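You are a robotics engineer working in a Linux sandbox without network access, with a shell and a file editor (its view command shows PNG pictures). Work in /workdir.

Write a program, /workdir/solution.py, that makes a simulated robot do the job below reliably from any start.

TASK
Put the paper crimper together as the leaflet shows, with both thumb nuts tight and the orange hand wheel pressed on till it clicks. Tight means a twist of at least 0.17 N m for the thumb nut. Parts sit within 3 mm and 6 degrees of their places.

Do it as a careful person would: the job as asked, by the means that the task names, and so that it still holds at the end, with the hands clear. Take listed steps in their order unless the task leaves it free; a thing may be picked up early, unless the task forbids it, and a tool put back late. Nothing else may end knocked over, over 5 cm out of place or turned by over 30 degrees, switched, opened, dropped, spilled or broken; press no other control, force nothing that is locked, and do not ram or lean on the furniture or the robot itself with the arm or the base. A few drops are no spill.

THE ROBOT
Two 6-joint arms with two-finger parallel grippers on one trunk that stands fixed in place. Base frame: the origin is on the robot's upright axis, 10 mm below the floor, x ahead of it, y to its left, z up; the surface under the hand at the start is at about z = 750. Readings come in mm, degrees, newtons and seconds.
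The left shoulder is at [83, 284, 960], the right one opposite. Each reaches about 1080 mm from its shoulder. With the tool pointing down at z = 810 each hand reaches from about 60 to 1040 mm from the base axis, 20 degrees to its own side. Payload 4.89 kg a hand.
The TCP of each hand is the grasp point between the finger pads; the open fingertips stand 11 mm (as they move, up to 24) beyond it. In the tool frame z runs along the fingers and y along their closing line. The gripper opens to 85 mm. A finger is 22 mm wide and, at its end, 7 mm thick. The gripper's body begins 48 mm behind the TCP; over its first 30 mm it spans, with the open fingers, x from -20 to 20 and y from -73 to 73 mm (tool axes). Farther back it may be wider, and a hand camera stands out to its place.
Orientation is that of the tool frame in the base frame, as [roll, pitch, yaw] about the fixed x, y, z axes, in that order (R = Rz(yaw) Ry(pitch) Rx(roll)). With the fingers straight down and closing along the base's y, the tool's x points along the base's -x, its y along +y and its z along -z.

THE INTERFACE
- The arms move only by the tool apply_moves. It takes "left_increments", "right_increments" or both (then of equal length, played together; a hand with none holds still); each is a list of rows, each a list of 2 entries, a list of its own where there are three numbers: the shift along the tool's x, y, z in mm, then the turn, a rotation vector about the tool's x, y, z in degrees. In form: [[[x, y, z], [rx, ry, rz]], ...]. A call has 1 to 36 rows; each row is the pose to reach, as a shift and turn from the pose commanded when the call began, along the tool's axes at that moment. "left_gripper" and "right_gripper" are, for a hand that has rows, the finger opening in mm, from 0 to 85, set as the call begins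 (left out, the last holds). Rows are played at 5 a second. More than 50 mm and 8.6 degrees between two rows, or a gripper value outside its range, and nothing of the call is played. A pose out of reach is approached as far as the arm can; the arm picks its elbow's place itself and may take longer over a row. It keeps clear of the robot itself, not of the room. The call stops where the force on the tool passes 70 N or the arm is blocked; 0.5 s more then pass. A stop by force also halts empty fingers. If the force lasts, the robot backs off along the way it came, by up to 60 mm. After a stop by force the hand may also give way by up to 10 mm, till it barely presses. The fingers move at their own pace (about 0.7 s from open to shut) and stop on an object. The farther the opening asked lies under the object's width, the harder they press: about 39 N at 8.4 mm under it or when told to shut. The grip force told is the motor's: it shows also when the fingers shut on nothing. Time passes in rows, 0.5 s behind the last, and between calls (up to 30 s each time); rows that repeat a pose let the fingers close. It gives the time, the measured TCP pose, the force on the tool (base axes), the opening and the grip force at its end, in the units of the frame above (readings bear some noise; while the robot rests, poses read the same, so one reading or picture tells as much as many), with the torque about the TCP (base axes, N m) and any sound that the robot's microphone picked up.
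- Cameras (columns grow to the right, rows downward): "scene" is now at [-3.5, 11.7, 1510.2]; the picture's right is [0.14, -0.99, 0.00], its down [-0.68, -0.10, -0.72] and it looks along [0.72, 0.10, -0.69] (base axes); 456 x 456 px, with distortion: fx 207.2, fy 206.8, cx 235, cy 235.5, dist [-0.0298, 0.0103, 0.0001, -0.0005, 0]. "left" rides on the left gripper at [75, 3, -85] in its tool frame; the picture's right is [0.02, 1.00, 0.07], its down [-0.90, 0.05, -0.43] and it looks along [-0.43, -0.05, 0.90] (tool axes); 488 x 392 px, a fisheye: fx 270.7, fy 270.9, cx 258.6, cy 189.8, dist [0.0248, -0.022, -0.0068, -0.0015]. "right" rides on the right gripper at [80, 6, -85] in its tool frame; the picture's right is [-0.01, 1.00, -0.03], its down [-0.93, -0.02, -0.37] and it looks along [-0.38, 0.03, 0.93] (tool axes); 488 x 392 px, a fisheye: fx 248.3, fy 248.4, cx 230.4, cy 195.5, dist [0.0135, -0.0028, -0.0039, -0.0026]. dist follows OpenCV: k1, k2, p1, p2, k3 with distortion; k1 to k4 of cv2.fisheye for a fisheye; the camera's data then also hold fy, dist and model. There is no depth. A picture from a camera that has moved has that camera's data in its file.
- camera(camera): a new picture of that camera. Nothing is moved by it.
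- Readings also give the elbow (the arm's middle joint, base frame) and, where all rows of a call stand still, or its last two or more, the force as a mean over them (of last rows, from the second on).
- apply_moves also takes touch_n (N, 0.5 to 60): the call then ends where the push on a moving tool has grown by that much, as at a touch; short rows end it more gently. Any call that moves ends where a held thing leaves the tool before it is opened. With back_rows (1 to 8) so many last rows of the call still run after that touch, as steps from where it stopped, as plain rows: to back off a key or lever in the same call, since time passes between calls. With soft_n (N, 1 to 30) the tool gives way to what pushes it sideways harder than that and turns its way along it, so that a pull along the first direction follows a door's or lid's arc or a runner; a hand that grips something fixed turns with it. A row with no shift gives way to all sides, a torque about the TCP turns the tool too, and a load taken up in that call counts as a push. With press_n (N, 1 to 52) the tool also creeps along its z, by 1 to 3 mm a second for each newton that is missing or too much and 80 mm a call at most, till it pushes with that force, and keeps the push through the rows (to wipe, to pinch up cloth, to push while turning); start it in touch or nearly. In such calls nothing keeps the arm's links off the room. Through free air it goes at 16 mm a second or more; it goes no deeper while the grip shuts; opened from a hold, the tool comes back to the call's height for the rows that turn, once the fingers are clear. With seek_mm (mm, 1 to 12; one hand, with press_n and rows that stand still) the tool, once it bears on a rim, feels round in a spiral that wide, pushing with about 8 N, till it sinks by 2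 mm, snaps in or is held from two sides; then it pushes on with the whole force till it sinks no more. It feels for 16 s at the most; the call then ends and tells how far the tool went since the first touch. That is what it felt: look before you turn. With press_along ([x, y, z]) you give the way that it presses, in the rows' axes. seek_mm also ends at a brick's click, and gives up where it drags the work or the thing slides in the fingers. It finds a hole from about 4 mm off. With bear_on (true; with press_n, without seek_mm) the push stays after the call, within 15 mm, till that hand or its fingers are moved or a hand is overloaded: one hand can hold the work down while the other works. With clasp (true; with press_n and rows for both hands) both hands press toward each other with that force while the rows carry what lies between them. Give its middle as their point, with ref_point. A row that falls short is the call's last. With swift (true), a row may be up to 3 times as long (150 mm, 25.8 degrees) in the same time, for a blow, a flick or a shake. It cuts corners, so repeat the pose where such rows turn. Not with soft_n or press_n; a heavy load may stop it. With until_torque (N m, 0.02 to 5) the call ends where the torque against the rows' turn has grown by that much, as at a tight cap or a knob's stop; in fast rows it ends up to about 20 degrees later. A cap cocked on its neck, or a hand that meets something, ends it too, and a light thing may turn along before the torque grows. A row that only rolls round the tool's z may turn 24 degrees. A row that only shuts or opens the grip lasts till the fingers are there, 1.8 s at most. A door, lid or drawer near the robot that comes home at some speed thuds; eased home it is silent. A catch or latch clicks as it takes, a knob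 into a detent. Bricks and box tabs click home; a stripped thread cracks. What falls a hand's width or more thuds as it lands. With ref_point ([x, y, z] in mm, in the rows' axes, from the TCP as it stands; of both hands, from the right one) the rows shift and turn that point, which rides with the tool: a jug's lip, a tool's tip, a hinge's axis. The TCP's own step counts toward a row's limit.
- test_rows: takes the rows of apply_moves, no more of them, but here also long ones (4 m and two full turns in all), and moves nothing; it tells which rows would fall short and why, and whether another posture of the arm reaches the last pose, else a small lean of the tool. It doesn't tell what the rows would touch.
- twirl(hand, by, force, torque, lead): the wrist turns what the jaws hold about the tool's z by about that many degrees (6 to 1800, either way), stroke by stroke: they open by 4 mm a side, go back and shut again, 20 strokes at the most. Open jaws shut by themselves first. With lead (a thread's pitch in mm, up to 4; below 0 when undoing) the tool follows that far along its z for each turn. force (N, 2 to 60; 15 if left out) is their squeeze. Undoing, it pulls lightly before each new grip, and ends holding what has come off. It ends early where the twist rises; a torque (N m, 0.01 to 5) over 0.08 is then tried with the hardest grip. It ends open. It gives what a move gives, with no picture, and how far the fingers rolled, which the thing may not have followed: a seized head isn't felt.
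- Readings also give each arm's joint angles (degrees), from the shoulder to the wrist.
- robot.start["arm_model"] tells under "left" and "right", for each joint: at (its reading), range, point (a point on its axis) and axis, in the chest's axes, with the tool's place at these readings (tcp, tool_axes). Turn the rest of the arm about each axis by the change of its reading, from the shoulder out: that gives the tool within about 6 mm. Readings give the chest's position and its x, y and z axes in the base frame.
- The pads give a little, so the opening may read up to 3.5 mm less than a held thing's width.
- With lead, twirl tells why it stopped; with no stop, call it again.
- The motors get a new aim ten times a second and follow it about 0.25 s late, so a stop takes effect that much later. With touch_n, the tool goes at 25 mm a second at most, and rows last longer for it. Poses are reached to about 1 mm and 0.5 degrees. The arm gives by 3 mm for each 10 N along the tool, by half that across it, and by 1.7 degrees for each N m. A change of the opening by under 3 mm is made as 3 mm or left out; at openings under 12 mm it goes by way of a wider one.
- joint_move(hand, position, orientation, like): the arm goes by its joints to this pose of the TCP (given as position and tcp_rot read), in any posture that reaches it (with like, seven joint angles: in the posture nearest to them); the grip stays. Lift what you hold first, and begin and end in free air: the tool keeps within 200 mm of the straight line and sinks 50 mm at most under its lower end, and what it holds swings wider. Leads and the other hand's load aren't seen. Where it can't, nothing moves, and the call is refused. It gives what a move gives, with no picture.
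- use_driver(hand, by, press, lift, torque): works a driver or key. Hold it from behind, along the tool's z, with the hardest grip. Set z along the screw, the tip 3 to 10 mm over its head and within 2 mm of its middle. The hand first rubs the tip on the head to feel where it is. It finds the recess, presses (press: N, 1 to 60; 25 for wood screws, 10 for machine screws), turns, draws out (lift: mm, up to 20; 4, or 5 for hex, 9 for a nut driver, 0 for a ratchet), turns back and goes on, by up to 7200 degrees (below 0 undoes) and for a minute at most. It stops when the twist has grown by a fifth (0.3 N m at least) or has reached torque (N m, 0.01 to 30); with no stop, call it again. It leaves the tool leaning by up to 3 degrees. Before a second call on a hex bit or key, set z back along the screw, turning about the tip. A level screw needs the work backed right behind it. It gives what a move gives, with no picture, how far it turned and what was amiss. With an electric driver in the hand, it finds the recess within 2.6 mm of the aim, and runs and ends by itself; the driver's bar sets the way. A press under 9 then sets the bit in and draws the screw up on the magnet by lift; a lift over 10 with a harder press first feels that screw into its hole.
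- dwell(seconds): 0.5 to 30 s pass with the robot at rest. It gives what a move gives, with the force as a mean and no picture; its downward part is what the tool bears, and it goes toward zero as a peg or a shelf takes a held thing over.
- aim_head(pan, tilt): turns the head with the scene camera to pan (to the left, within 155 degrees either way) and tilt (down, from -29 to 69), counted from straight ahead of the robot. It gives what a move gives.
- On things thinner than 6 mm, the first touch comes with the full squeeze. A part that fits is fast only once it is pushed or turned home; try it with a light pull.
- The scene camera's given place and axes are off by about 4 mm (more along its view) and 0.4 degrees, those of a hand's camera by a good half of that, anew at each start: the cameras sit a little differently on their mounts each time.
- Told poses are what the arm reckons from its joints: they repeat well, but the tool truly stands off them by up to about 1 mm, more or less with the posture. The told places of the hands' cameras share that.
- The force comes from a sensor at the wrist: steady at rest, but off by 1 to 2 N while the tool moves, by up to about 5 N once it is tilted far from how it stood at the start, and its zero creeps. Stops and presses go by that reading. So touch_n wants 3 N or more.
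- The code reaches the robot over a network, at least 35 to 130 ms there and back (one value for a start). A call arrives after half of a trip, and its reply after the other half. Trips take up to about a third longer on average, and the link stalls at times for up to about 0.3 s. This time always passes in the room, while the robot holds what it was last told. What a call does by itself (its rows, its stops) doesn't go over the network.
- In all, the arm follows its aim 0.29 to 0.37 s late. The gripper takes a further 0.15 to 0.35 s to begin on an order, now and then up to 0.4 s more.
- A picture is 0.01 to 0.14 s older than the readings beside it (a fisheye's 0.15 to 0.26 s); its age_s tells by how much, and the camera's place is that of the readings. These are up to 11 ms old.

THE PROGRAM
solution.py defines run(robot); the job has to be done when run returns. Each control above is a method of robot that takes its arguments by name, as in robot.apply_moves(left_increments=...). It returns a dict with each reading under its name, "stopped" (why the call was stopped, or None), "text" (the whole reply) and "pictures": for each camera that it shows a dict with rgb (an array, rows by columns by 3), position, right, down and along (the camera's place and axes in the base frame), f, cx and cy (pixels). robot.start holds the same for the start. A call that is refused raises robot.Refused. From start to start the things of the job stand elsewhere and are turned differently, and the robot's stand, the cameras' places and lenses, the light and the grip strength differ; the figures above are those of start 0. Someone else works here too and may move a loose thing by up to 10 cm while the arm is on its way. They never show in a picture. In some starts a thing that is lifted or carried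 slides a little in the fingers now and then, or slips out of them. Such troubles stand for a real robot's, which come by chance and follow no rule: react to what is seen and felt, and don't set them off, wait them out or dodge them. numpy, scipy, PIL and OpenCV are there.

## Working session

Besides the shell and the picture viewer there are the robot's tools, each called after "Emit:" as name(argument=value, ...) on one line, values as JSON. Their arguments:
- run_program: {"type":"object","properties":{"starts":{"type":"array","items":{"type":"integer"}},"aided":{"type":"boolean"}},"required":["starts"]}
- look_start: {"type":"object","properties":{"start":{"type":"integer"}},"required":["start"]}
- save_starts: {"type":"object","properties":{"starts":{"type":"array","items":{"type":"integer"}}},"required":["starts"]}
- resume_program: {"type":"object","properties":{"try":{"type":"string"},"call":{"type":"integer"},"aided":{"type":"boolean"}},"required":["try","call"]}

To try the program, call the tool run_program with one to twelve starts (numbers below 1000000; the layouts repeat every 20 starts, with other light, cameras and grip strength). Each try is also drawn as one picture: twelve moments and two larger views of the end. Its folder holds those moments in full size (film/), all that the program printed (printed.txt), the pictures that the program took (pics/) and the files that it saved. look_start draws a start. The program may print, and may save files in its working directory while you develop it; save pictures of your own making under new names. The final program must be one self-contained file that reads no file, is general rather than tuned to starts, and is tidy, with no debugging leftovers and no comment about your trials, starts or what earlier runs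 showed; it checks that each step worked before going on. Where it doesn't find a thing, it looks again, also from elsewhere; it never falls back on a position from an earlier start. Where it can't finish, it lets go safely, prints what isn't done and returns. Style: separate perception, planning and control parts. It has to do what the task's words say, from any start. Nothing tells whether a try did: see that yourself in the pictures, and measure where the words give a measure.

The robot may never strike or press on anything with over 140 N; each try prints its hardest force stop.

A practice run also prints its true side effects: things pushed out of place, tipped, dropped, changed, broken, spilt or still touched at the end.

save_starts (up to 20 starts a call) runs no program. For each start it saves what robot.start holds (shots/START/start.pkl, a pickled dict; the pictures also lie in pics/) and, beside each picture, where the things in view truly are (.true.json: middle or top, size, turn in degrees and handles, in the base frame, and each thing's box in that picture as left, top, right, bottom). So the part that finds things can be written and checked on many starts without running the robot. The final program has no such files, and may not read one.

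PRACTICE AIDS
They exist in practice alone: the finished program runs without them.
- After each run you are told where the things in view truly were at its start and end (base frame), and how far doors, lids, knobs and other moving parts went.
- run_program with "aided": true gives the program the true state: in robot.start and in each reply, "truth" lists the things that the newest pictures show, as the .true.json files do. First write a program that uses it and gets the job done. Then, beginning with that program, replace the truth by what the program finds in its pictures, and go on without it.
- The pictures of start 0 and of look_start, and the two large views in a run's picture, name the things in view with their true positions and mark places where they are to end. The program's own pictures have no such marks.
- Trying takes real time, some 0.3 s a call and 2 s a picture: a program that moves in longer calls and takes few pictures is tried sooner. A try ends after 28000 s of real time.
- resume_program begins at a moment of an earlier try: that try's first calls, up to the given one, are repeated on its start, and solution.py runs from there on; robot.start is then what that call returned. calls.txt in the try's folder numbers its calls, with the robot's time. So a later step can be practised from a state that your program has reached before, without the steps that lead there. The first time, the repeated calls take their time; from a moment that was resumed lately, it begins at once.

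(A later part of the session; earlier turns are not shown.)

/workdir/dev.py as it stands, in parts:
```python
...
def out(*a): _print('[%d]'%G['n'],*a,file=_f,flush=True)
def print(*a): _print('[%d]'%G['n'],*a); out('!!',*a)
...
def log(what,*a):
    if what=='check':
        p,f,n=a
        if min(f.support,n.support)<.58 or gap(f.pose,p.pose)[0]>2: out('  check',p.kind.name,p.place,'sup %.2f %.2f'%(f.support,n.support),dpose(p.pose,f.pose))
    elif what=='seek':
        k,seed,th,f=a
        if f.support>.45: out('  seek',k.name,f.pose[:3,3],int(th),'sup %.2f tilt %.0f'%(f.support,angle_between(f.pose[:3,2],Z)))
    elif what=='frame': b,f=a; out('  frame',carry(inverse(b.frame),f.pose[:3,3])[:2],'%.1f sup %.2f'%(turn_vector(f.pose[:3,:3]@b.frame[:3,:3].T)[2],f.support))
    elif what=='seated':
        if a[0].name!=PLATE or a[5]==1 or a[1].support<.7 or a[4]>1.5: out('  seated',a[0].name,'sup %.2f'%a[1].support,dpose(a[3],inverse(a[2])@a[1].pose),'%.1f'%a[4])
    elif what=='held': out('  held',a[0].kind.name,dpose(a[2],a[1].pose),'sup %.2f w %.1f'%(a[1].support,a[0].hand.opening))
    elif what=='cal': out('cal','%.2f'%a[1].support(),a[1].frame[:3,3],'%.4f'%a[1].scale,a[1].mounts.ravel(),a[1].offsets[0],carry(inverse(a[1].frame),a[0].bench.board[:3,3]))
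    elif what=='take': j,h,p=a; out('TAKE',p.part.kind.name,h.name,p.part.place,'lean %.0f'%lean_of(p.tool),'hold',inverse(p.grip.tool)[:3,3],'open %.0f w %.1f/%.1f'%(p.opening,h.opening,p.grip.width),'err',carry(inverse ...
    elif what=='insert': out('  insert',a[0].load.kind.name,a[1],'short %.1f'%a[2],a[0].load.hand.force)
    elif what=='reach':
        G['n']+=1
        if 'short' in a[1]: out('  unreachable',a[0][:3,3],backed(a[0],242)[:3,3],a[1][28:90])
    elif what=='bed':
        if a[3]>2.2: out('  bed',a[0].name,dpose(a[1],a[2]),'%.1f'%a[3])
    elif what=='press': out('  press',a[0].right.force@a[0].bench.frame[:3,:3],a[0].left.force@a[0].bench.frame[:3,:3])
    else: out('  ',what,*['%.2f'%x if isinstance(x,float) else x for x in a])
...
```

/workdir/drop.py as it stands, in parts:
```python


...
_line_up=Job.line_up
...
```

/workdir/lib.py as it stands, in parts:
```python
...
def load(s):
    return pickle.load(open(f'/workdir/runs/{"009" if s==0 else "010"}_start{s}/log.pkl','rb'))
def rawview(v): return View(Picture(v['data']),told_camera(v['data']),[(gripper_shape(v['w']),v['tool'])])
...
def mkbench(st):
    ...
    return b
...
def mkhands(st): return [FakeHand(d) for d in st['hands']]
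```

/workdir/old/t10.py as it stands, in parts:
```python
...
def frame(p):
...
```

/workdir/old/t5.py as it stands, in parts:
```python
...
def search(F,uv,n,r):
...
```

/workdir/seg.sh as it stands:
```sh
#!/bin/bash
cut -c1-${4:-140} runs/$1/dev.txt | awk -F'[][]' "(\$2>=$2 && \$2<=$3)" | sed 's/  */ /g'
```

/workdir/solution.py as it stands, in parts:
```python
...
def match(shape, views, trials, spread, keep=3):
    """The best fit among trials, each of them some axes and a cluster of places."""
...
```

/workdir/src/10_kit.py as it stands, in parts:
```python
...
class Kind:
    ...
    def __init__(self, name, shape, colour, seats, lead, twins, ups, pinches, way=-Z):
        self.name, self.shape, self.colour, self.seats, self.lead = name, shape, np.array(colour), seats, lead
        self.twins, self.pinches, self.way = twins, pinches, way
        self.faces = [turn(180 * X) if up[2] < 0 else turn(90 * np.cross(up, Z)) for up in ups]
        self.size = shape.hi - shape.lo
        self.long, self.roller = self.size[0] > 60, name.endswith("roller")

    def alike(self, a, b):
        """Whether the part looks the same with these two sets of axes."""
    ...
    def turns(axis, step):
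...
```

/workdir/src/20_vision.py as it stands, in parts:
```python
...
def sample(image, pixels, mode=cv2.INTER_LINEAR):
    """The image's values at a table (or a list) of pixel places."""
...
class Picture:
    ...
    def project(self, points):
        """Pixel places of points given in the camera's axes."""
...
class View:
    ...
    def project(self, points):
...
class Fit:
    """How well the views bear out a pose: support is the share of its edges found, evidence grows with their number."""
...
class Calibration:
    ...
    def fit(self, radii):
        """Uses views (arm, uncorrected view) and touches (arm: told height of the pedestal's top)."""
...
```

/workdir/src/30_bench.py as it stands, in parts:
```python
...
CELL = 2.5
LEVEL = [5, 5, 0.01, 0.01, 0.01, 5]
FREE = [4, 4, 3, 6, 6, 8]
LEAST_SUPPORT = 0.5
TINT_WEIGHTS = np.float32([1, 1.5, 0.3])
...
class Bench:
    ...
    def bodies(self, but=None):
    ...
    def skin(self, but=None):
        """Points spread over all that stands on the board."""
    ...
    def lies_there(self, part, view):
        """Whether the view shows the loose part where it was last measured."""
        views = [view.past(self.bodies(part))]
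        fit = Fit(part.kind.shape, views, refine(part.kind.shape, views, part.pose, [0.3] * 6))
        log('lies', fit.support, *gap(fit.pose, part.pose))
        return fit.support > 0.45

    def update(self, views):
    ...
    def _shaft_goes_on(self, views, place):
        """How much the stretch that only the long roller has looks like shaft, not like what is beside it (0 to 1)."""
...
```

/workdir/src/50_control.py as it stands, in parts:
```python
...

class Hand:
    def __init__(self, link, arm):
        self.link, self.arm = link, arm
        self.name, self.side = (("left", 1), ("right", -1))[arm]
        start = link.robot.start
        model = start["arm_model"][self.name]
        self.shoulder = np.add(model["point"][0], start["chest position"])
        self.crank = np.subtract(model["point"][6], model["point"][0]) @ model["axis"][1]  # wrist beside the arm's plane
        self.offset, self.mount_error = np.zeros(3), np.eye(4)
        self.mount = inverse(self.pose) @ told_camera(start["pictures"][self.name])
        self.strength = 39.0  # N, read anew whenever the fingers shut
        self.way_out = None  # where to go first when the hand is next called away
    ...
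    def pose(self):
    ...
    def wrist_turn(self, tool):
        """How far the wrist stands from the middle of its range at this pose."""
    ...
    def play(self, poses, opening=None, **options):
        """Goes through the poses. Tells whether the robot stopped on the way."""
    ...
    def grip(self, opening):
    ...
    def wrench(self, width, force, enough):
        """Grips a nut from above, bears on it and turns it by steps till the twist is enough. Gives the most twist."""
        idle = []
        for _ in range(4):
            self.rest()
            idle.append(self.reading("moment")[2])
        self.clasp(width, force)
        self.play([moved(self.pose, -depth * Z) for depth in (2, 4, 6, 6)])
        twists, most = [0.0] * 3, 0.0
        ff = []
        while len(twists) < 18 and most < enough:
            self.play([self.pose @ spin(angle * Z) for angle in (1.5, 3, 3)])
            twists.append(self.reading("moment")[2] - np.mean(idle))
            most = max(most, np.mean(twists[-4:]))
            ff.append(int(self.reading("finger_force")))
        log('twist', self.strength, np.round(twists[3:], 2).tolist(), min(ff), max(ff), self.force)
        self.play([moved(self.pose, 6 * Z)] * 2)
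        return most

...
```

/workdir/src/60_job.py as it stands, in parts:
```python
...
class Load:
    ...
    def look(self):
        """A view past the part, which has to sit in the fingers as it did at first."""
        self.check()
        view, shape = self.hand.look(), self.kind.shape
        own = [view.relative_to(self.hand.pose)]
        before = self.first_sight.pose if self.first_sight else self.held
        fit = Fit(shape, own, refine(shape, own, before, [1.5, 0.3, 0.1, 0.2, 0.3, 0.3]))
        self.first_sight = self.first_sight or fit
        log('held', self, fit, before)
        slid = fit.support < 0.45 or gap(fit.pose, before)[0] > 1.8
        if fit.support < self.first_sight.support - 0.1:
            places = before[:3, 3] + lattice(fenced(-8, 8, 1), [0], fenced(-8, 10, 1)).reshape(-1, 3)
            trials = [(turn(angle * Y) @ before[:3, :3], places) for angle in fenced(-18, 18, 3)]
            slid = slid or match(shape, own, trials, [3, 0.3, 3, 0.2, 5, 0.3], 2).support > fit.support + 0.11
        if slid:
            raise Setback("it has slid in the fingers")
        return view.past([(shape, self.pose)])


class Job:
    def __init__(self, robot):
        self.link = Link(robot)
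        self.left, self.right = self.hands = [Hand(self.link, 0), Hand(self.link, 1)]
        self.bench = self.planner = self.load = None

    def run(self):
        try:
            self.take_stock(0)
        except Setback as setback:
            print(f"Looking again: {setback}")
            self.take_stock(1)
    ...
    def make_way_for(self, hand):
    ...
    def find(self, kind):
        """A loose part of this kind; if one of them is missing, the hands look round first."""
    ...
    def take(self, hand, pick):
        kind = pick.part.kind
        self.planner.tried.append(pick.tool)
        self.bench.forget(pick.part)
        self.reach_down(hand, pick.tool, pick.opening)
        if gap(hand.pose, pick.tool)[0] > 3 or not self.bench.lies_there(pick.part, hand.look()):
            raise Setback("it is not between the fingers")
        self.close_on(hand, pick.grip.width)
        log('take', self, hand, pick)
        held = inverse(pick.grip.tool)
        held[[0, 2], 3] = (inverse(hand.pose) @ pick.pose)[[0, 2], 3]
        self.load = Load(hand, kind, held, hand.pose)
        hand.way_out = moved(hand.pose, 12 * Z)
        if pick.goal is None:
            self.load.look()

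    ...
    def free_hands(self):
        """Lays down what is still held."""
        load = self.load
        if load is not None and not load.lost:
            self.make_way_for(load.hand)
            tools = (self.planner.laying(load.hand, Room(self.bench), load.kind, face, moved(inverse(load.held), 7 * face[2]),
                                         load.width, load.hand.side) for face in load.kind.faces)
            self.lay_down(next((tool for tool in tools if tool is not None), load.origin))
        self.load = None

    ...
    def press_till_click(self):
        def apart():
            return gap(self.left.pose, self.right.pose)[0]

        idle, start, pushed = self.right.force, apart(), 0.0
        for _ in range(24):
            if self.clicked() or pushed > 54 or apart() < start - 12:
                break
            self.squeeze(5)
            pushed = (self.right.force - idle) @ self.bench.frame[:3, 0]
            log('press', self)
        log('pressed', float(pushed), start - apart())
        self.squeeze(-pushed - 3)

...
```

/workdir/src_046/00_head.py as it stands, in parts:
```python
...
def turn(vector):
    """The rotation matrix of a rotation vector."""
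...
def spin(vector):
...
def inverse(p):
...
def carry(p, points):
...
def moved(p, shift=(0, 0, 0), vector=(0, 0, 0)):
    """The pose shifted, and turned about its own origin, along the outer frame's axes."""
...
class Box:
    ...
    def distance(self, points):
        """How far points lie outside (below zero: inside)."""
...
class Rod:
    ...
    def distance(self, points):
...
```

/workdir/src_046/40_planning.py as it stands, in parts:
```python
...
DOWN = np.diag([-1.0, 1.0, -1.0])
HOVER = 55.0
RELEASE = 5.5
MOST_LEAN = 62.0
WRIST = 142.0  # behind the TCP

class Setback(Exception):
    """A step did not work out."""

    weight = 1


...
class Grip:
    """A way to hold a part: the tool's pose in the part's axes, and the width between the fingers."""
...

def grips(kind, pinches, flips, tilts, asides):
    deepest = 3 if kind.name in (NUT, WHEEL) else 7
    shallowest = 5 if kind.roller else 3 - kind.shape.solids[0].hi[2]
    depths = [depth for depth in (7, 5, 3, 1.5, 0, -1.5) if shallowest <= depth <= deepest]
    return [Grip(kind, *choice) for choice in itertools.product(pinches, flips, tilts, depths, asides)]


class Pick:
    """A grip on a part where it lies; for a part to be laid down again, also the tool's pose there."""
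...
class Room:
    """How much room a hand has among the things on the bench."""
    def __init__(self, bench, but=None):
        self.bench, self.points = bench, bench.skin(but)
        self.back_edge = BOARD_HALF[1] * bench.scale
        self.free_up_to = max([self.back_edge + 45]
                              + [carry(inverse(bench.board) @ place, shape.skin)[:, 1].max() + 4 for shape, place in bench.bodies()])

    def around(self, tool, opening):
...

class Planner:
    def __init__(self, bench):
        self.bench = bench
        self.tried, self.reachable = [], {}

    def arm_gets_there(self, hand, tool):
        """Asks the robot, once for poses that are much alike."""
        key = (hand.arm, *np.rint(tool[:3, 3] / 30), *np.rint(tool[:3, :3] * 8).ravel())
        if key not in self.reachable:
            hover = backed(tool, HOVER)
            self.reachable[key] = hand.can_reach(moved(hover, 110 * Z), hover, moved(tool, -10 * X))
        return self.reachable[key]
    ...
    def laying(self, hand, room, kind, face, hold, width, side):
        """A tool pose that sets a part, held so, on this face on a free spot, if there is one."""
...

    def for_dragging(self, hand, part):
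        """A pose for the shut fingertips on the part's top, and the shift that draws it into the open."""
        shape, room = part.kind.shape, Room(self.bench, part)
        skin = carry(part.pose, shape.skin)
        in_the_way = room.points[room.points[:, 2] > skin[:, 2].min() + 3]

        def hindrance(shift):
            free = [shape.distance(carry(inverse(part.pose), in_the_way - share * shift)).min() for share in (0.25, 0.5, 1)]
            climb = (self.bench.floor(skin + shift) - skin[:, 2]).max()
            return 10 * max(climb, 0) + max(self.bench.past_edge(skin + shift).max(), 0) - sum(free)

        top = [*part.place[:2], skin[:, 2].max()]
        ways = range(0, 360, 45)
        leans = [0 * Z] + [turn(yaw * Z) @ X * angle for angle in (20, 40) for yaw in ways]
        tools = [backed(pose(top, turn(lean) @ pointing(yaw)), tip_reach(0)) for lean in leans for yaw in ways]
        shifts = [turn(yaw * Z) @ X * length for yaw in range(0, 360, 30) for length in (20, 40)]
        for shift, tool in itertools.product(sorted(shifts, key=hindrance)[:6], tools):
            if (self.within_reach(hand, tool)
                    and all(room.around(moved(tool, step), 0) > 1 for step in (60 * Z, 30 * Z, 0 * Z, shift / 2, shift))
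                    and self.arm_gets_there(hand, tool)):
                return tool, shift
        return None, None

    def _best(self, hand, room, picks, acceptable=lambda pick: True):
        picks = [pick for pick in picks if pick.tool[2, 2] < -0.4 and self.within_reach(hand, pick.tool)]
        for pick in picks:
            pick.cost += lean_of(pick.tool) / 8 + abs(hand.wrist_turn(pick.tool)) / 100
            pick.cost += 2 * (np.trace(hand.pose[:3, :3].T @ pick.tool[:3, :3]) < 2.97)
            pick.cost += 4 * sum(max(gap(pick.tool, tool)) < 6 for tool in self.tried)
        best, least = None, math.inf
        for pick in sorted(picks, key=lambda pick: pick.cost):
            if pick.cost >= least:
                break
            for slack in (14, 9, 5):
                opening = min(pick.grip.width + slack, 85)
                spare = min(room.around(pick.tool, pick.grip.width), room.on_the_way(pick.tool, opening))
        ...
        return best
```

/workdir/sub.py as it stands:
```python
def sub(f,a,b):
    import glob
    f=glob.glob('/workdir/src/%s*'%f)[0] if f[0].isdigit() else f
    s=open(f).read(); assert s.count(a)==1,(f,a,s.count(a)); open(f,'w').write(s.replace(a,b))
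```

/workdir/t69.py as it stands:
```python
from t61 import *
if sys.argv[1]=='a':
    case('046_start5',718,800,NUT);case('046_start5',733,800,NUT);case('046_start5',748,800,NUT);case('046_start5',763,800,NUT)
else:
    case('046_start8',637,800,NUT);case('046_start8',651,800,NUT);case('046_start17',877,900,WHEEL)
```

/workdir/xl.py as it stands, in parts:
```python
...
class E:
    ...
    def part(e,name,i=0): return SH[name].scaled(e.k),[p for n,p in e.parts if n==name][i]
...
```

View /workdir/runs/047_start37/film.png

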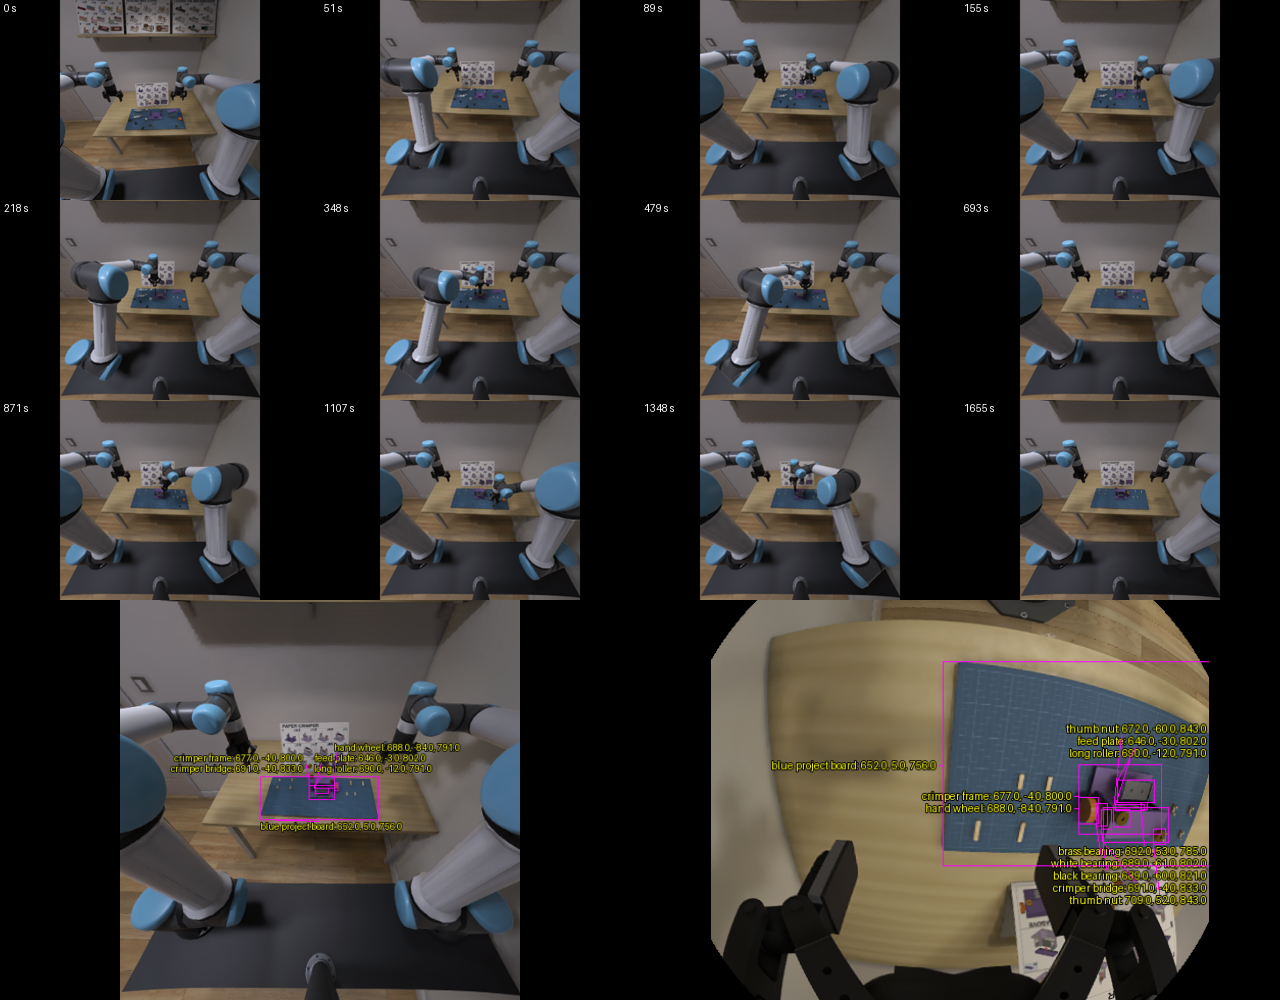

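```bash
cd /workdir && ./seg.sh 047_start37 645 793 150; ./seg.sh 047_start24 855 900 150; grep -h "pressed" runs/0[2-4]*/dev.txt | awk '{printf "%s/%s ",$3,$4}'
```

```text
[648] lies 0.89 0.21 0.11
[650] TAKE hand wheel right [ 608.6 -261.9 763.1] lean 25 hold [-0. 0. 20.7] open 53 w 38.8/39.5 err [-0.2 0.1 -0.4] 
[652] held hand wheel [-0.2 0.2 0. ] [ 0. 0.1 -0. ] sup 0.76 w 38.8
[656] held hand wheel [-0.5 -0. -0. ] [-0. 0. 0.] sup 0.46 w 38.8
[656] !! hand wheel: it has slid in the fingers
[656] ATTEMPT hand wheel t 1420.9 cpu 53
[658] apply_moves 1422.7 ['heard: thud', 'stopped in row 4 (right hand): the held thing left the tool; the commanded pose is now the measured one']
[658] !! hand wheel: the right hand was stopped: stopped in row 4 (right hand): the held thing left the tool; the commanded pose is now the measured o
[658] ATTEMPT hand wheel t 1422.7 cpu 53
[664] frame [-0.2 -0.5] -0.0 sup 0.70
[670] frame [0.1 0.3] 0.1 sup 0.72
[670] at seat 0.36 [0.2 1.9 0.6]
[685] seek hand wheel [679.9 -89.2 763.5] 0 sup 0.82 tilt 2
[697] lies 0.89 0.35 0.22
[699] TAKE hand wheel right [680. -89.2 763.1] lean 25 hold [-0. 0. 20.7] open 53 w 39.2/39.5 err [ 0.8 -0.2 -0.4] 
[701] held hand wheel [-0.5 0.4 -0. ] [-0. -0.1 0. ] sup 0.86 w 39.2
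[702] apply_moves 1491.8 ['stopped in row 7 (right hand): the held thing left the tool; the commanded pose is now the measured one']
[702] !! hand wheel: the right hand was stopped: stopped in row 7 (right hand): the held thing left the tool; the commanded pose is now the measured o
[702] ATTEMPT hand wheel t 1491.8 cpu 56
[709] frame [9.9 1. ] -0.0 sup 0.69
[715] frame [-0.2 0.1] -0.1 sup 0.70
[715] at seat 0.41 [0.3 0.3 7.9]
[730] seek hand wheel [ 654.6 -126.4 763.6] 0 sup 0.84 tilt 1
[743] lies 0.88 0.24 0.25
[745] TAKE hand wheel right [ 654.9 -126.1 763.1] lean 25 hold [-0. 0. 20.7] open 53 w 39.2/39.5 err [0.1 0.4 0.1] 
[747] held hand wheel [-0.3 0.4 -0. ] [ 0. -0.3 -0. ] sup 0.75 w 39.2
[751] held hand wheel [0.7 0.1 0. ] [ 0. 0.1 -0. ] sup 0.71 w 39.2
[751] stands 0.88 1.55 0.53
[756] held hand wheel [ 0.4 -0.1 -0. ] [ 0. 0.1 -0. ] sup 0.71 w 39.2
[765] insert hand wheel (0, 0) short 9.8 [-0.9 -6. 0.5]
[766] apply_moves 1604.6 ['the right tool went since the first touch: [1.3, 10.6, -0.9]', 'stopped in row 2 (right hand): it sank and bears again, 
[766] insert hand wheel seek short -0.9 [-0.7 -4.1 0.1]
[767] press [ 8.6 -0.5 0.3] [-1.1 -0.4 0.3]
[768] press [11.5 -0.6 1.4] [-3.8 -1.7 2.4]
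[769] press [14.1 -0.7 0.6] [-8.7 -1.7 2.1]
[770] press [19.6 -1.8 2. ] [-11.4 -0.3 1.7]
[771] press [22.1 -0.1 1.8] [-14.2 -0.8 1.5]
[772] press [25.4 -3. 2.5] [-16.8 -1.7 3.5]
[773] press [30.7 -3.7 2.4] [-22.1 -2.9 3.5]
[774] press [32.8 -1.7 3.7] [-24.9 -3.2 3.5]
[775] press [36.1 -4.9 4.6] [-27.6 -4.1 5.6]
[776] press [41.4 -5.3 4.2] [-33. -5.3 5.5]
[777] press [44.3 -6.3 6.8] [-35.6 -5.6 5.4]
[778] press [47. -6.6 6.9] [-38. -3.5 7. ]
[779] press [51.9 -6.8 6.7] [-43.2 -4.4 7. ]
[780] apply_moves 1624.1 ['heard: snap']
[780] press [51.7 -7.9 9.1] [-45.5 -4.6 6.7]
[780] pressed 47.61 2.11
[792] frame [-0.7 0.7] 0.2 sup 0.71
[792] seated hand wheel sup 0.89 [ 0.1 0.8 -0.1] [0. 0.2 0.2] 0.2
[858] held hand wheel [-0.2 -0.1 0. ] [ 0. 0.2 -0. ] sup 0.81 w 40.0
[858] stands 0.90 1.54 0.41
[863] held hand wheel [ 0.1 -0.1 0. ] [-0. 0.1 0. ] sup 0.75 w 40.0
[868] insert hand wheel (0, 0) short -0.0 [ 2.5 -2.6 -1.2]
[869] press [ 6.5 2.1 -1.4] [-5.5 -1.9 0.5]
[870] press [9.7 1.3 0.9] [-8.8 -1.8 0.6]
[871] press [16.1 0.6 1.3] [-14.9 -2.6 2.2]
[872] press [18.8 2.3 0.7] [-18.1 -2.9 2.3]
[873] press [22.5 -0.6 1.6] [-20.8 -1. 1.3]
[874] press [28.1 1.3 3.2] [-24.7 -4. 4.8]
[875] press [31.9 -2.1 4.1] [-31. -4. 4.3]
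[876] press [34.8 0.6 3.7] [-34.6 -5.2 4.2]
[877] press [40.7 0.2 3.3] [-37.7 -5. 3.9]
[878] press [44.1 -0.5 6. ] [-44.3 -5.6 6.7]
[879] press [47.2 -0.9 5.9] [-47.4 -5.9 6.4]
[880] apply_moves 1719.8 ['heard: snap']
[880] press [51. -1.2 8.8] [-50.4 -5.8 5.9]
[880] pressed 48.31 2.23
[892] frame [-0. 0.2] -0.0 sup 0.68
[892] seated feed plate sup 0.69 [ 0.2 -0.4 -0.6] [0.1 1.2 2. ] 0.2
[892] seated hand wheel sup 0.81 [ 1.7 0.4 -0.5] [ 0. -3.5 -0.7] 2.9
[899] frame [-0.3 -0.2] -0.0 sup 0.73
[899] seated hand wheel sup 0.93 [0.6 0.1 0.6] [0. 0.8 0.2] 0.9
34.37/1.93 40.48/1.82 37.88/1.98 16.37/1.69 18.72/1.59 20.84/1.93 39.90/2.29 16.14/1.90 40.39/2.05 38.22/2.09 31.19/1.80 17.23/1.51 15.97/1.69 47.01/14.39 13.03/1.52 16.86/1.79 25.30/1.73 48.31/2.23 20.00/1.60 20.98/1.60 47.61/2.11 43.90/2.65 
```

```bash
cd /workdir && cat > t70.py <<'E'
import glob,re,collections,sys,numpy as np
R=collections.defaultdict(list)
for d in sorted(sum([glob.glob('runs/%s*'%p) for p in sys.argv[1:]],[])):
    kind=None; first=False
    for l in open(d+'/dev.txt'):
        n=l[:l.find(']')+1]
        if 'ATTEMPT' in l: kind=re.search(r'ATTEMPT (.*) t ',l).group(1)
        elif 'TAKE' in l: first=True
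        elif re.search(r' lies \d',l): R['lies',kind].append((float(l.split()[2]),d[5:].replace('start','')+n))
        elif ' held ' in l and 'sup' in l:
            if first: R['held1',kind].append((float(l.split('sup')[1].split()[0]),d[5:].replace('start','')+n))
            first=False
        elif ' seated ' in l: R['seated',re.search(r'seated (.*) sup',l).group(1)].append((float(l.split('sup')[1].split()[0]),d[5:].replace('start','')+n))
        elif ' frame [' in l and '046_start17' not in d: R['frame',''].append((float(l.split('sup')[1].split()[0]),d[5:].replace('start','')+n))
        elif ' at seat ' in l: R['zat seat',kind].append((-float(l.split()[3]),d[5:].replace('start','')+n))
for k in sorted(R):
    r=sorted(R[k]); print(*k,len(r),'med %.2f'%np.median([x[0] for x in r]),' '.join('%.2f %s'%x for x in r[:4]))
E
python t70.py 042 045 046 047
```

```text
frame  533 med 0.74 0.55 042_17[273] 0.56 042_17[199] 0.56 042_17[214] 0.56 042_17[244]
held1 black bearing 41 med 0.71 0.58 042_13[368] 0.61 046_13[413] 0.61 046_13[475] 0.62 042_12[356]
held1 brass bearing 63 med 0.83 0.65 042_17[119] 0.75 046_11[91] 0.75 046_17[93] 0.76 046_5[171]
held1 bridge 23 med 0.79 0.73 047_24[603] 0.74 042_12[391] 0.75 046_11[595] 0.75 046_17[611]
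held1 feed plate 33 med 0.74 0.66 042_12[63] 0.68 046_11[62] 0.68 047_37[84] 0.69 042_13[62]
held1 hand wheel 25 med 0.85 0.72 047_39[616] 0.75 047_37[747] 0.76 047_37[652] 0.77 046_11[1129]
held1 long roller 29 med 0.67 0.52 046_17[211] 0.58 046_5[202] 0.59 047_30[198] 0.60 042_15[169]
held1 short roller 22 med 0.66 0.48 042_13[315] 0.58 047_30[338] 0.60 046_17[312] 0.60 046_5[375]
held1 thumb nut 43 med 0.86 0.77 047_30[496] 0.78 042_12[426] 0.79 046_13[614] 0.80 042_18[589]
held1 white bearing 45 med 0.78 0.73 046_13[277] 0.73 046_13[309] 0.73 046_5[257] 0.74 045_18[389]
lies black bearing 43 med 0.77 0.60 046_17[343] 0.62 046_5[498] 0.70 042_12[353] 0.70 042_13[397]
lies brass bearing 75 med 0.85 0.13 046_17[151] 0.23 046_11[118] 0.24 045_16[240] 0.32 045_18[131]
lies bridge 23 med 0.83 0.77 046_11[622] 0.78 042_12[388] 0.78 042_15[349] 0.78 046_11[592]
lies feed plate 34 med 0.78 0.71 042_17[85] 0.73 042_13[59] 0.73 046_13[59] 0.73 046_17[60]
lies hand wheel 31 med 0.90 0.57 046_17[902] 0.67 046_11[1074] 0.75 046_11[1108] 0.75 046_17[950]
lies long roller 29 med 0.64 0.46 046_13[174] 0.47 047_30[194] 0.50 042_13[150] 0.52 046_17[208]
lies short roller 22 med 0.61 0.49 042_13[312] 0.50 047_30[334] 0.52 046_5[372] 0.53 042_18[393]
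lies thumb nut 49 med 0.90 0.20 042_15[378] 0.34 046_8[746] 0.37 047_34[549] 0.77 047_30[492]
lies white bearing 49 med 0.82 0.28 042_18[183] 0.74 046_5[236] 0.76 046_5[343] 0.76 047_24[433]
seated black bearing 32 med 0.75 0.67 046_17[553] 0.67 047_24[548] 0.68 042_15[340] 0.69 042_12[344]
seated brass bearing 46 med 0.84 0.74 046_13[135] 0.75 042_18[110] 0.76 045_18[304] 0.76 046_8[112]
seated bridge 16 med 0.70 0.66 047_34[460] 0.67 046_17[628] 0.67 047_37[459] 0.68 042_15[369]
seated feed plate 73 med 0.71 0.26 045_0[334] 0.31 045_0[339] 0.32 042_17[190] 0.38 042_17[195]
seated hand wheel 16 med 0.88 0.81 042_12[620] 0.81 047_24[892] 0.86 042_13[624] 0.86 042_7[585]
seated long roller 19 med 0.72 0.64 042_13[171] 0.68 045_0[334] 0.68 047_30[223] 0.69 046_5[225]
seated short roller 16 med 0.70 0.62 047_24[506] 0.62 047_30[365] 0.68 047_34[346] 0.69 042_13[356]
seated thumb nut 31 med 0.83 0.79 047_37[532] 0.80 042_12[471] 0.80 042_15[446] 0.80 046_17[726]
seated white bearing 36 med 0.79 0.71 046_5[329] 0.72 042_13[272] 0.73 046_13[296] 0.73 046_5[363]
zat seat black bearing 11 med -0.46 -0.49 046_17[364] -0.48 042_7[285] -0.48 042_7[285] -0.47 046_11[451]
zat seat brass bearing 38 med -0.41 -0.54 045_3[188] -0.54 047_24[190] -0.48 047_24[137] -0.47 045_12[204]
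zat seat bridge 5 med -0.39 -0.40 046_5[552] -0.40 046_8[474] -0.39 046_11[573] -0.37 046_13[524]
zat seat feed plate 33 med -0.33 -0.39 042_17[303] -0.39 042_17[317] -0.38 042_17[347] -0.37 042_17[199]
zat seat hand wheel 9 med -0.29 -0.41 047_37[715] -0.36 047_37[670] -0.34 046_8[910] -0.30 046_11[1006]
zat seat long roller 54 med -0.38 -0.55 045_16[483] -0.55 045_16[513] -0.55 045_16[527] -0.55 045_16[577]
zat seat short roller 29 med -0.48 -0.53 046_1[447] -0.52 045_18[730] -0.51 045_18[604] -0.51 046_11[378]
zat seat thumb nut 39 med -0.22 -0.28 046_5[780] -0.28 046_8[542] -0.28 046_8[725] -0.28 047_34[556]
zat seat white bearing 8 med -0.45 -0.48 042_18[193] -0.46 045_18[478] -0.46 046_11[267] -0.46 047_24[406]
```

```bash
cd /workdir && python - <<'E'
from sub import sub
sub('10','''        self.long, self.roller = self.size[0] > 60, name.endswith("roller")
''','''        self.long, self.roller = self.size[0] > 60, name.endswith("roller")
        self.least_in_fingers = 0.33 if self.roller else 0.45  # share of its edges that has to show there
''')
sub('30',"        return fit.support > 0.45\n","        return fit.support > part.kind.least_in_fingers\n")
sub('60',"slid = fit.support < 0.45 or","slid = fit.support < self.kind.least_in_fingers or")
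sub('50',"most = max(most, np.mean(twists[-4:]))","most = max(most, np.mean(twists[-4:]), np.mean(twists[-2:]) - 0.1)  # the readings are noisy")
sub('60',"pushed > 54","pushed > 56")
sub('40','''    def for_dragging(self, hand, part):''','''    def way_up(self, pick):
        """The first shift of a gripped part: straight up, or out from under what overhangs it."""
        shape, room = pick.part.kind.shape, Room(self.bench, pick.part)

        def clearance(shift):
            steps = [shift / 2] + [shift + height * Z for height in range(0, 100, 6)]
            return min(shape.distance(carry(inverse(pick.pose), room.points - step)).min() for step in steps)

        if clearance(12 * Z) < -2 and pick.part.seat is None:
            for length, yaw in itertools.product((12, 24, 36, 48), range(0, 360, 30)):
                shift = turn(yaw * Z) @ (length, 0, 6)
                if (clearance(shift) > 0.5 and all(room.around(moved(pick.tool, step), pick.grip.width) > 0.5
                                                   for step in (shift / 2, shift, shift + 25 * Z, shift + 50 * Z))):
                    return shift
        return 12 * Z

    def for_dragging(self, hand, part):''')
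sub('60',"        hand.way_out = moved(hand.pose, 12 * Z)\n","        hand.way_out = moved(hand.pose, self.planner.way_up(pick))\n        log('way up', hand.way_out[:3, 3] - hand.pose[:3, 3])\n")
sub('dev.py',"    elif what=='press':","    elif what=='way up':\n        if a[0][2]<11: out('  way up',a[0])\n    elif what=='press':")
E
cat > t71.py <<'E'
exec(open('lib.py').read())
N=0
for d in sorted(sum([glob.glob('runs/%s*'%p) for p in sys.argv[1:]],[])):
    D=pickle.load(open(d+'/log.pkl','rb')); V=D['views']
    for l in open(d+'/dev.txt'):
        if ' TAKE ' not in l or 'LAY' in l: continue
        n=int(l[1:l.index(']')]); vs=[v for v in V if v['n']<n]; v=vs[-2]; B=mkbench(v['state']); h=mkhands(v['state'])[v['arm']]
        c=np.array(l[l.index('[',6)+1:l.index(']',l.index('[',6))].split(),float)
        p=min(B.loose,key=lambda p:np.linalg.norm(p.place-c)); p.pose[:3,3]=c
        pick=Pick.__new__(Pick); pick.part,pick.pose,pick.tool=p,p.pose,vs[-1]['tool']; pick.grip=Grip.__new__(Grip); pick.grip.width=float(l.split(' w ')[1].split('/')[0])
        t=time.time(); s=Planner(B).way_up(pick); N+=1
        if s[2]<11 or time.time()-t>.5: print(d[5:],n,p.kind.name,carry(inverse(B.frame),c).round(),(s@B.frame[:3,:3]).round(),'%.1fs'%(time.time()-t))
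print(N)
E
python t71.py 045 046 047
```

```text
046_start13 216 long roller [-23.  -1.  51.] [ 0.  0. 12.] 1.0s
047_start37 699 hand wheel [96. -5.  9.] [  0. -12.   6.] 0.2s
247
```

```bash
cd /workdir && cat > final.py <<'E'
import glob,re,ast,collections
src=''.join(open(f).read() for f in sorted(glob.glob('src/*.py')))
src=''.join(l for l in src.splitlines(True) if not re.match(r"\s+(log\('|ff = |ff\.append)",l))
open('solution.py','w').write(src); t=ast.parse(src)
for i,l in enumerate(src.split('\n'),1):
    if len(l)>120: print(i,len(l),l.strip()[:200])
used=collections.Counter(); made=set()
for n in ast.walk(t):
    if isinstance(n,(ast.Name,ast.Attribute)):
        name=n.id if isinstance(n,ast.Name) else n.attr
        if isinstance(n.ctx,ast.Load): used[name]+=1
        else: made.add(name)
    elif isinstance(n,(ast.FunctionDef,ast.ClassDef)): made.add(n.name)
    elif isinstance(n,ast.arg): made.add(n.arg)
print('unused',[m for m in made if not used[m]], len(src.split('\n')),'lines')
E
python final.py; python mk.py
```

```text
249 123 through += np.maximum(b - a, 0) - sum(np.maximum(np.minimum(b, d) - np.maximum(a, c), 0) for c, d in holes)
795 124 return [(self.points[peaks][i], yaws[ways[peaks][i]]) for i in np.argsort((self.outside > 15)[peaks] - best[peaks])]
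811 123 fits.append(sample(np.uint8(mask), view.project(points).reshape(len(points), -1, 2)).reshape(points.shape[:3]))
832 125 odds = np.maximum(ndimage.gaussian_filter(self.level, 1) - ndimage.gaussian_filter(self.level, 4), 0.01).ravel() ** 6
848 126 yield carry(self.board, seed), [(self.board[:3, :3] @ turns[i].as_matrix(), carry(self.board, places[i] + shifts))
955 125 """Looks for a part that is caught on its way into this seat, or lies askew on it. It is then the first loose one."""
1075 127 return Fit(kind.shape, views, max(fit.pose, fit.pose @ spin(180 * Z), key=lambda p: self._shaft_goes_on(views, p)))
1187 133 + [carry(inverse(bench.board) @ place, shape.skin)[:, 1].max() + 4 for shape, place in bench.bodies()])
1268 123 goal = functools.lru_cache(None)(lambda grip: self.laying(hand, room, kind, face, grip.tool, grip.width, side))
1311 124 free = [shape.distance(carry(inverse(part.pose), in_the_way - share * shift)).min() for share in (0.25, 0.5, 1)]
1382 121 self.crank = np.subtract(model["point"][6], model["point"][0]) @ model["axis"][1]  # wrist beside the arm's plane
1478 123 self.play([moved(self.pose, shift) for shift in shifts], press_n=6, press_along=(way @ self.pose[:3, :3]).tolist())
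1892 126 tools = (self.planner.laying(load.hand, Room(self.bench), load.kind, face, moved(inverse(load.held), 7 * face[2]),
1951 121 """Draws the hand back, and sees that this seat is filled and the unfastened feed plate still sits in its own."""
1985 125 square, opening, most = moved(hand.pose, vector=45 * round(1 - hand.wrist_turn(hand.pose) / 45) * Z), hand.opening, 0
unused ['__init__', '__len__', '_'] 2049 lines
```

```bash
cd /workdir && cp -r src src_047 && python - <<'E'
from sub import sub
sub('00','''                through += np.maximum(b - a, 0) - sum(np.maximum(np.minimum(b, d) - np.maximum(a, c), 0) for c, d in holes)
''','''                hollow = sum(np.maximum(np.minimum(b, d) - np.maximum(a, c), 0) for c, d in holes)
                through += np.maximum(b - a, 0) - hollow
''')
sub('30','''        return [(self.points[peaks][i], yaws[ways[peaks][i]]) for i in np.argsort((self.outside > 15)[peaks] - best[peaks])]
''','''        order = np.argsort((self.outside > 15)[peaks] - best[peaks])
        return list(zip(self.points[peaks][order], yaws[ways[peaks][order]]))
''')
sub('30','''            fits.append(sample(np.uint8(mask), view.project(points).reshape(len(points), -1, 2)).reshape(points.shape[:3]))
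''','''            pixels = view.project(points).reshape(len(points), -1, 2)
            fits.append(sample(np.uint8(mask), pixels).reshape(points.shape[:3]))
''')
sub('30','''        odds = np.maximum(ndimage.gaussian_filter(self.level, 1) - ndimage.gaussian_filter(self.level, 4), 0.01).ravel() ** 6
''','''        lumps = ndimage.gaussian_filter(self.level, 1) - ndimage.gaussian_filter(self.level, 4)
        odds = np.maximum(lumps, 0.01).ravel() ** 6
''')
sub('30','''            yield carry(self.board, seed), [(self.board[:3, :3] @ turns[i].as_matrix(), carry(self.board, places[i] + shifts))
                                            for i in group]
''','''            ways = [(self.board[:3, :3] @ turns[i].as_matrix(), carry(self.board, places[i] + shifts)) for i in group]
            yield carry(self.board, seed), ways
''')
sub('30','''"""Looks for a part that is caught on its way into this seat, or lies askew on it. It is then the first loose one."""''','''"""Looks for a part that is caught on its way into this seat, or lies askew on it. It is then taken first."""''')
sub('30','''            return Fit(kind.shape, views, max(fit.pose, fit.pose @ spin(180 * Z), key=lambda p: self._shaft_goes_on(views, p)))
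''','''            long_end_ahead = max(fit.pose, fit.pose @ spin(180 * Z), key=lambda p: self._shaft_goes_on(views, p))
            return Fit(kind.shape, views, long_end_ahead)
''')
sub('40','''        self.free_up_to = max([self.back_edge + 45]
                              + [carry(inverse(bench.board) @ place, shape.skin)[:, 1].max() + 4 for shape, place in bench.bodies()])
''','''        self.free_up_to = max(self.back_edge + 45, carry(inverse(bench.board), bench.skin())[:, 1].max() + 4)
''')
sub('40','''            goal = functools.lru_cache(None)(lambda grip: self.laying(hand, room, kind, face, grip.tool, grip.width, side))
''','''            goal = functools.lru_cache(None)(lambda g: self.laying(hand, room, kind, face, g.tool, g.width, side))
''')
sub('40','''            free = [shape.distance(carry(inverse(part.pose), in_the_way - share * shift)).min() for share in (0.25, 0.5, 1)]
''','''            free = [shape.distance(carry(inverse(part.pose), in_the_way - shift / n)).min() for n in (4, 2, 1)]
''')
sub('50','''        self.crank = np.subtract(model["point"][6], model["point"][0]) @ model["axis"][1]  # wrist beside the arm's plane
''','''        # How far the wrist stands beside the plane in which the arm bends.
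        self.crank = np.subtract(model["point"][6], model["point"][0]) @ model["axis"][1]
''')
sub('50','''        self.play([moved(self.pose, shift) for shift in shifts], press_n=6, press_along=(way @ self.pose[:3, :3]).tolist())
''','''        poses = [moved(self.pose, shift) for shift in shifts]
        self.play(poses, press_n=6, press_along=(way @ self.pose[:3, :3]).tolist())
''')
sub('60','''            self.make_way_for(load.hand)
            tools = (self.planner.laying(load.hand, Room(self.bench), load.kind, face, moved(inverse(load.held), 7 * face[2]),
                                         load.width, load.hand.side) for face in load.kind.faces)
''','''            hand, room, hold = load.hand, Room(self.bench), inverse(load.held)
            self.make_way_for(hand)
            tools = (self.planner.laying(hand, room, load.kind, face, moved(hold, 7 * face[2]), load.width, hand.side)
                     for face in load.kind.faces)
''')
sub('60','''"""Draws the hand back, and sees that this seat is filled and the unfastened feed plate still sits in its own."""''','''"""Draws the hand back, and sees that this seat is filled and that the loose feed plate is still on."""''')
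sub('60','''        square, opening, most = moved(hand.pose, vector=45 * round(1 - hand.wrist_turn(hand.pose) / 45) * Z), hand.opening, 0
''','''        square = moved(hand.pose, vector=45 * round(1 - hand.wrist_turn(hand.pose) / 45) * Z)
        opening, most = hand.opening, 0
''')
# docstrings
sub('40','''class Planner:
''','''class Planner:
    """Chooses grips and places, from what is known of the bench."""

''')
sub('50','''class Hand:
''','''class Hand:
    """One arm with its gripper and its camera."""

''')
sub('60','''class Job:
''','''class Job:
    """Fits the parts in the leaflet's order. After a setback it looks again and starts that part anew."""

''')
sub('40','''def grips(kind, pinches, flips, tilts, asides):
''','''def grips(kind, pinches, flips, tilts, asides):
    """All grips with these closing lines, hand turns, tilts and places along the part, at each useful depth."""
''')
sub('40','''    def _best(self, hand, room, picks, acceptable=lambda pick: True):
''','''    def _best(self, hand, room, picks, acceptable=lambda pick: True):
        """The cheapest pick for which there is room, with its opening set."""
''')
sub('40','''HOVER = 55.0
RELEASE = 5.5
MOST_LEAN = 62.0
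''','''HOVER = 55.0  # how far before a grip the hand stops to look
RELEASE = 5.5  # how much the fingers open to let go
MOST_LEAN = 62.0
''')
sub('30','''LEVEL = [5, 5, 0.01, 0.01, 0.01, 5]
FREE = [4, 4, 3, 6, 6, 8]
''','''LEVEL = [5, 5, 0.01, 0.01, 0.01, 5]  # the spread of a fit that stays on its level
FREE = [4, 4, 3, 6, 6, 8]  # and of one that may also rise and tilt
''')
sub('40','''    """A step did not work out."""
''','''    """A step did not work out. Its weight is how many tries it counts for."""
''')
E
python final.py; python mk.py; python t69.py b
```

```text
unused ['_', '__init__', '__len__'] 2065 lines
046_start8 thumb nut [(0.88, 2), (0.41, 1), (0.37, 1)] t 12
    thumb nut thumb nut err 0.6 pitch 89 tilt 2 0 True (2, array([ 0.  ,  0.  , 20.77])) t 1
046_start8 thumb nut [(0.88, 2), (0.45, 1), (0.39, 1)] t 12
    thumb nut thumb nut err 0.7 pitch 89 tilt 2 0 True (2, array([ 0.  ,  0.  , 20.77])) t 1
046_start17 hand wheel [(0.81, 1), (0.53, 0)] t 2
    hand wheel hand wheel err 0.6 pitch 180 tilt 90 90 False (60, array([-9.61,  0.  , 16.65])) t 6
```

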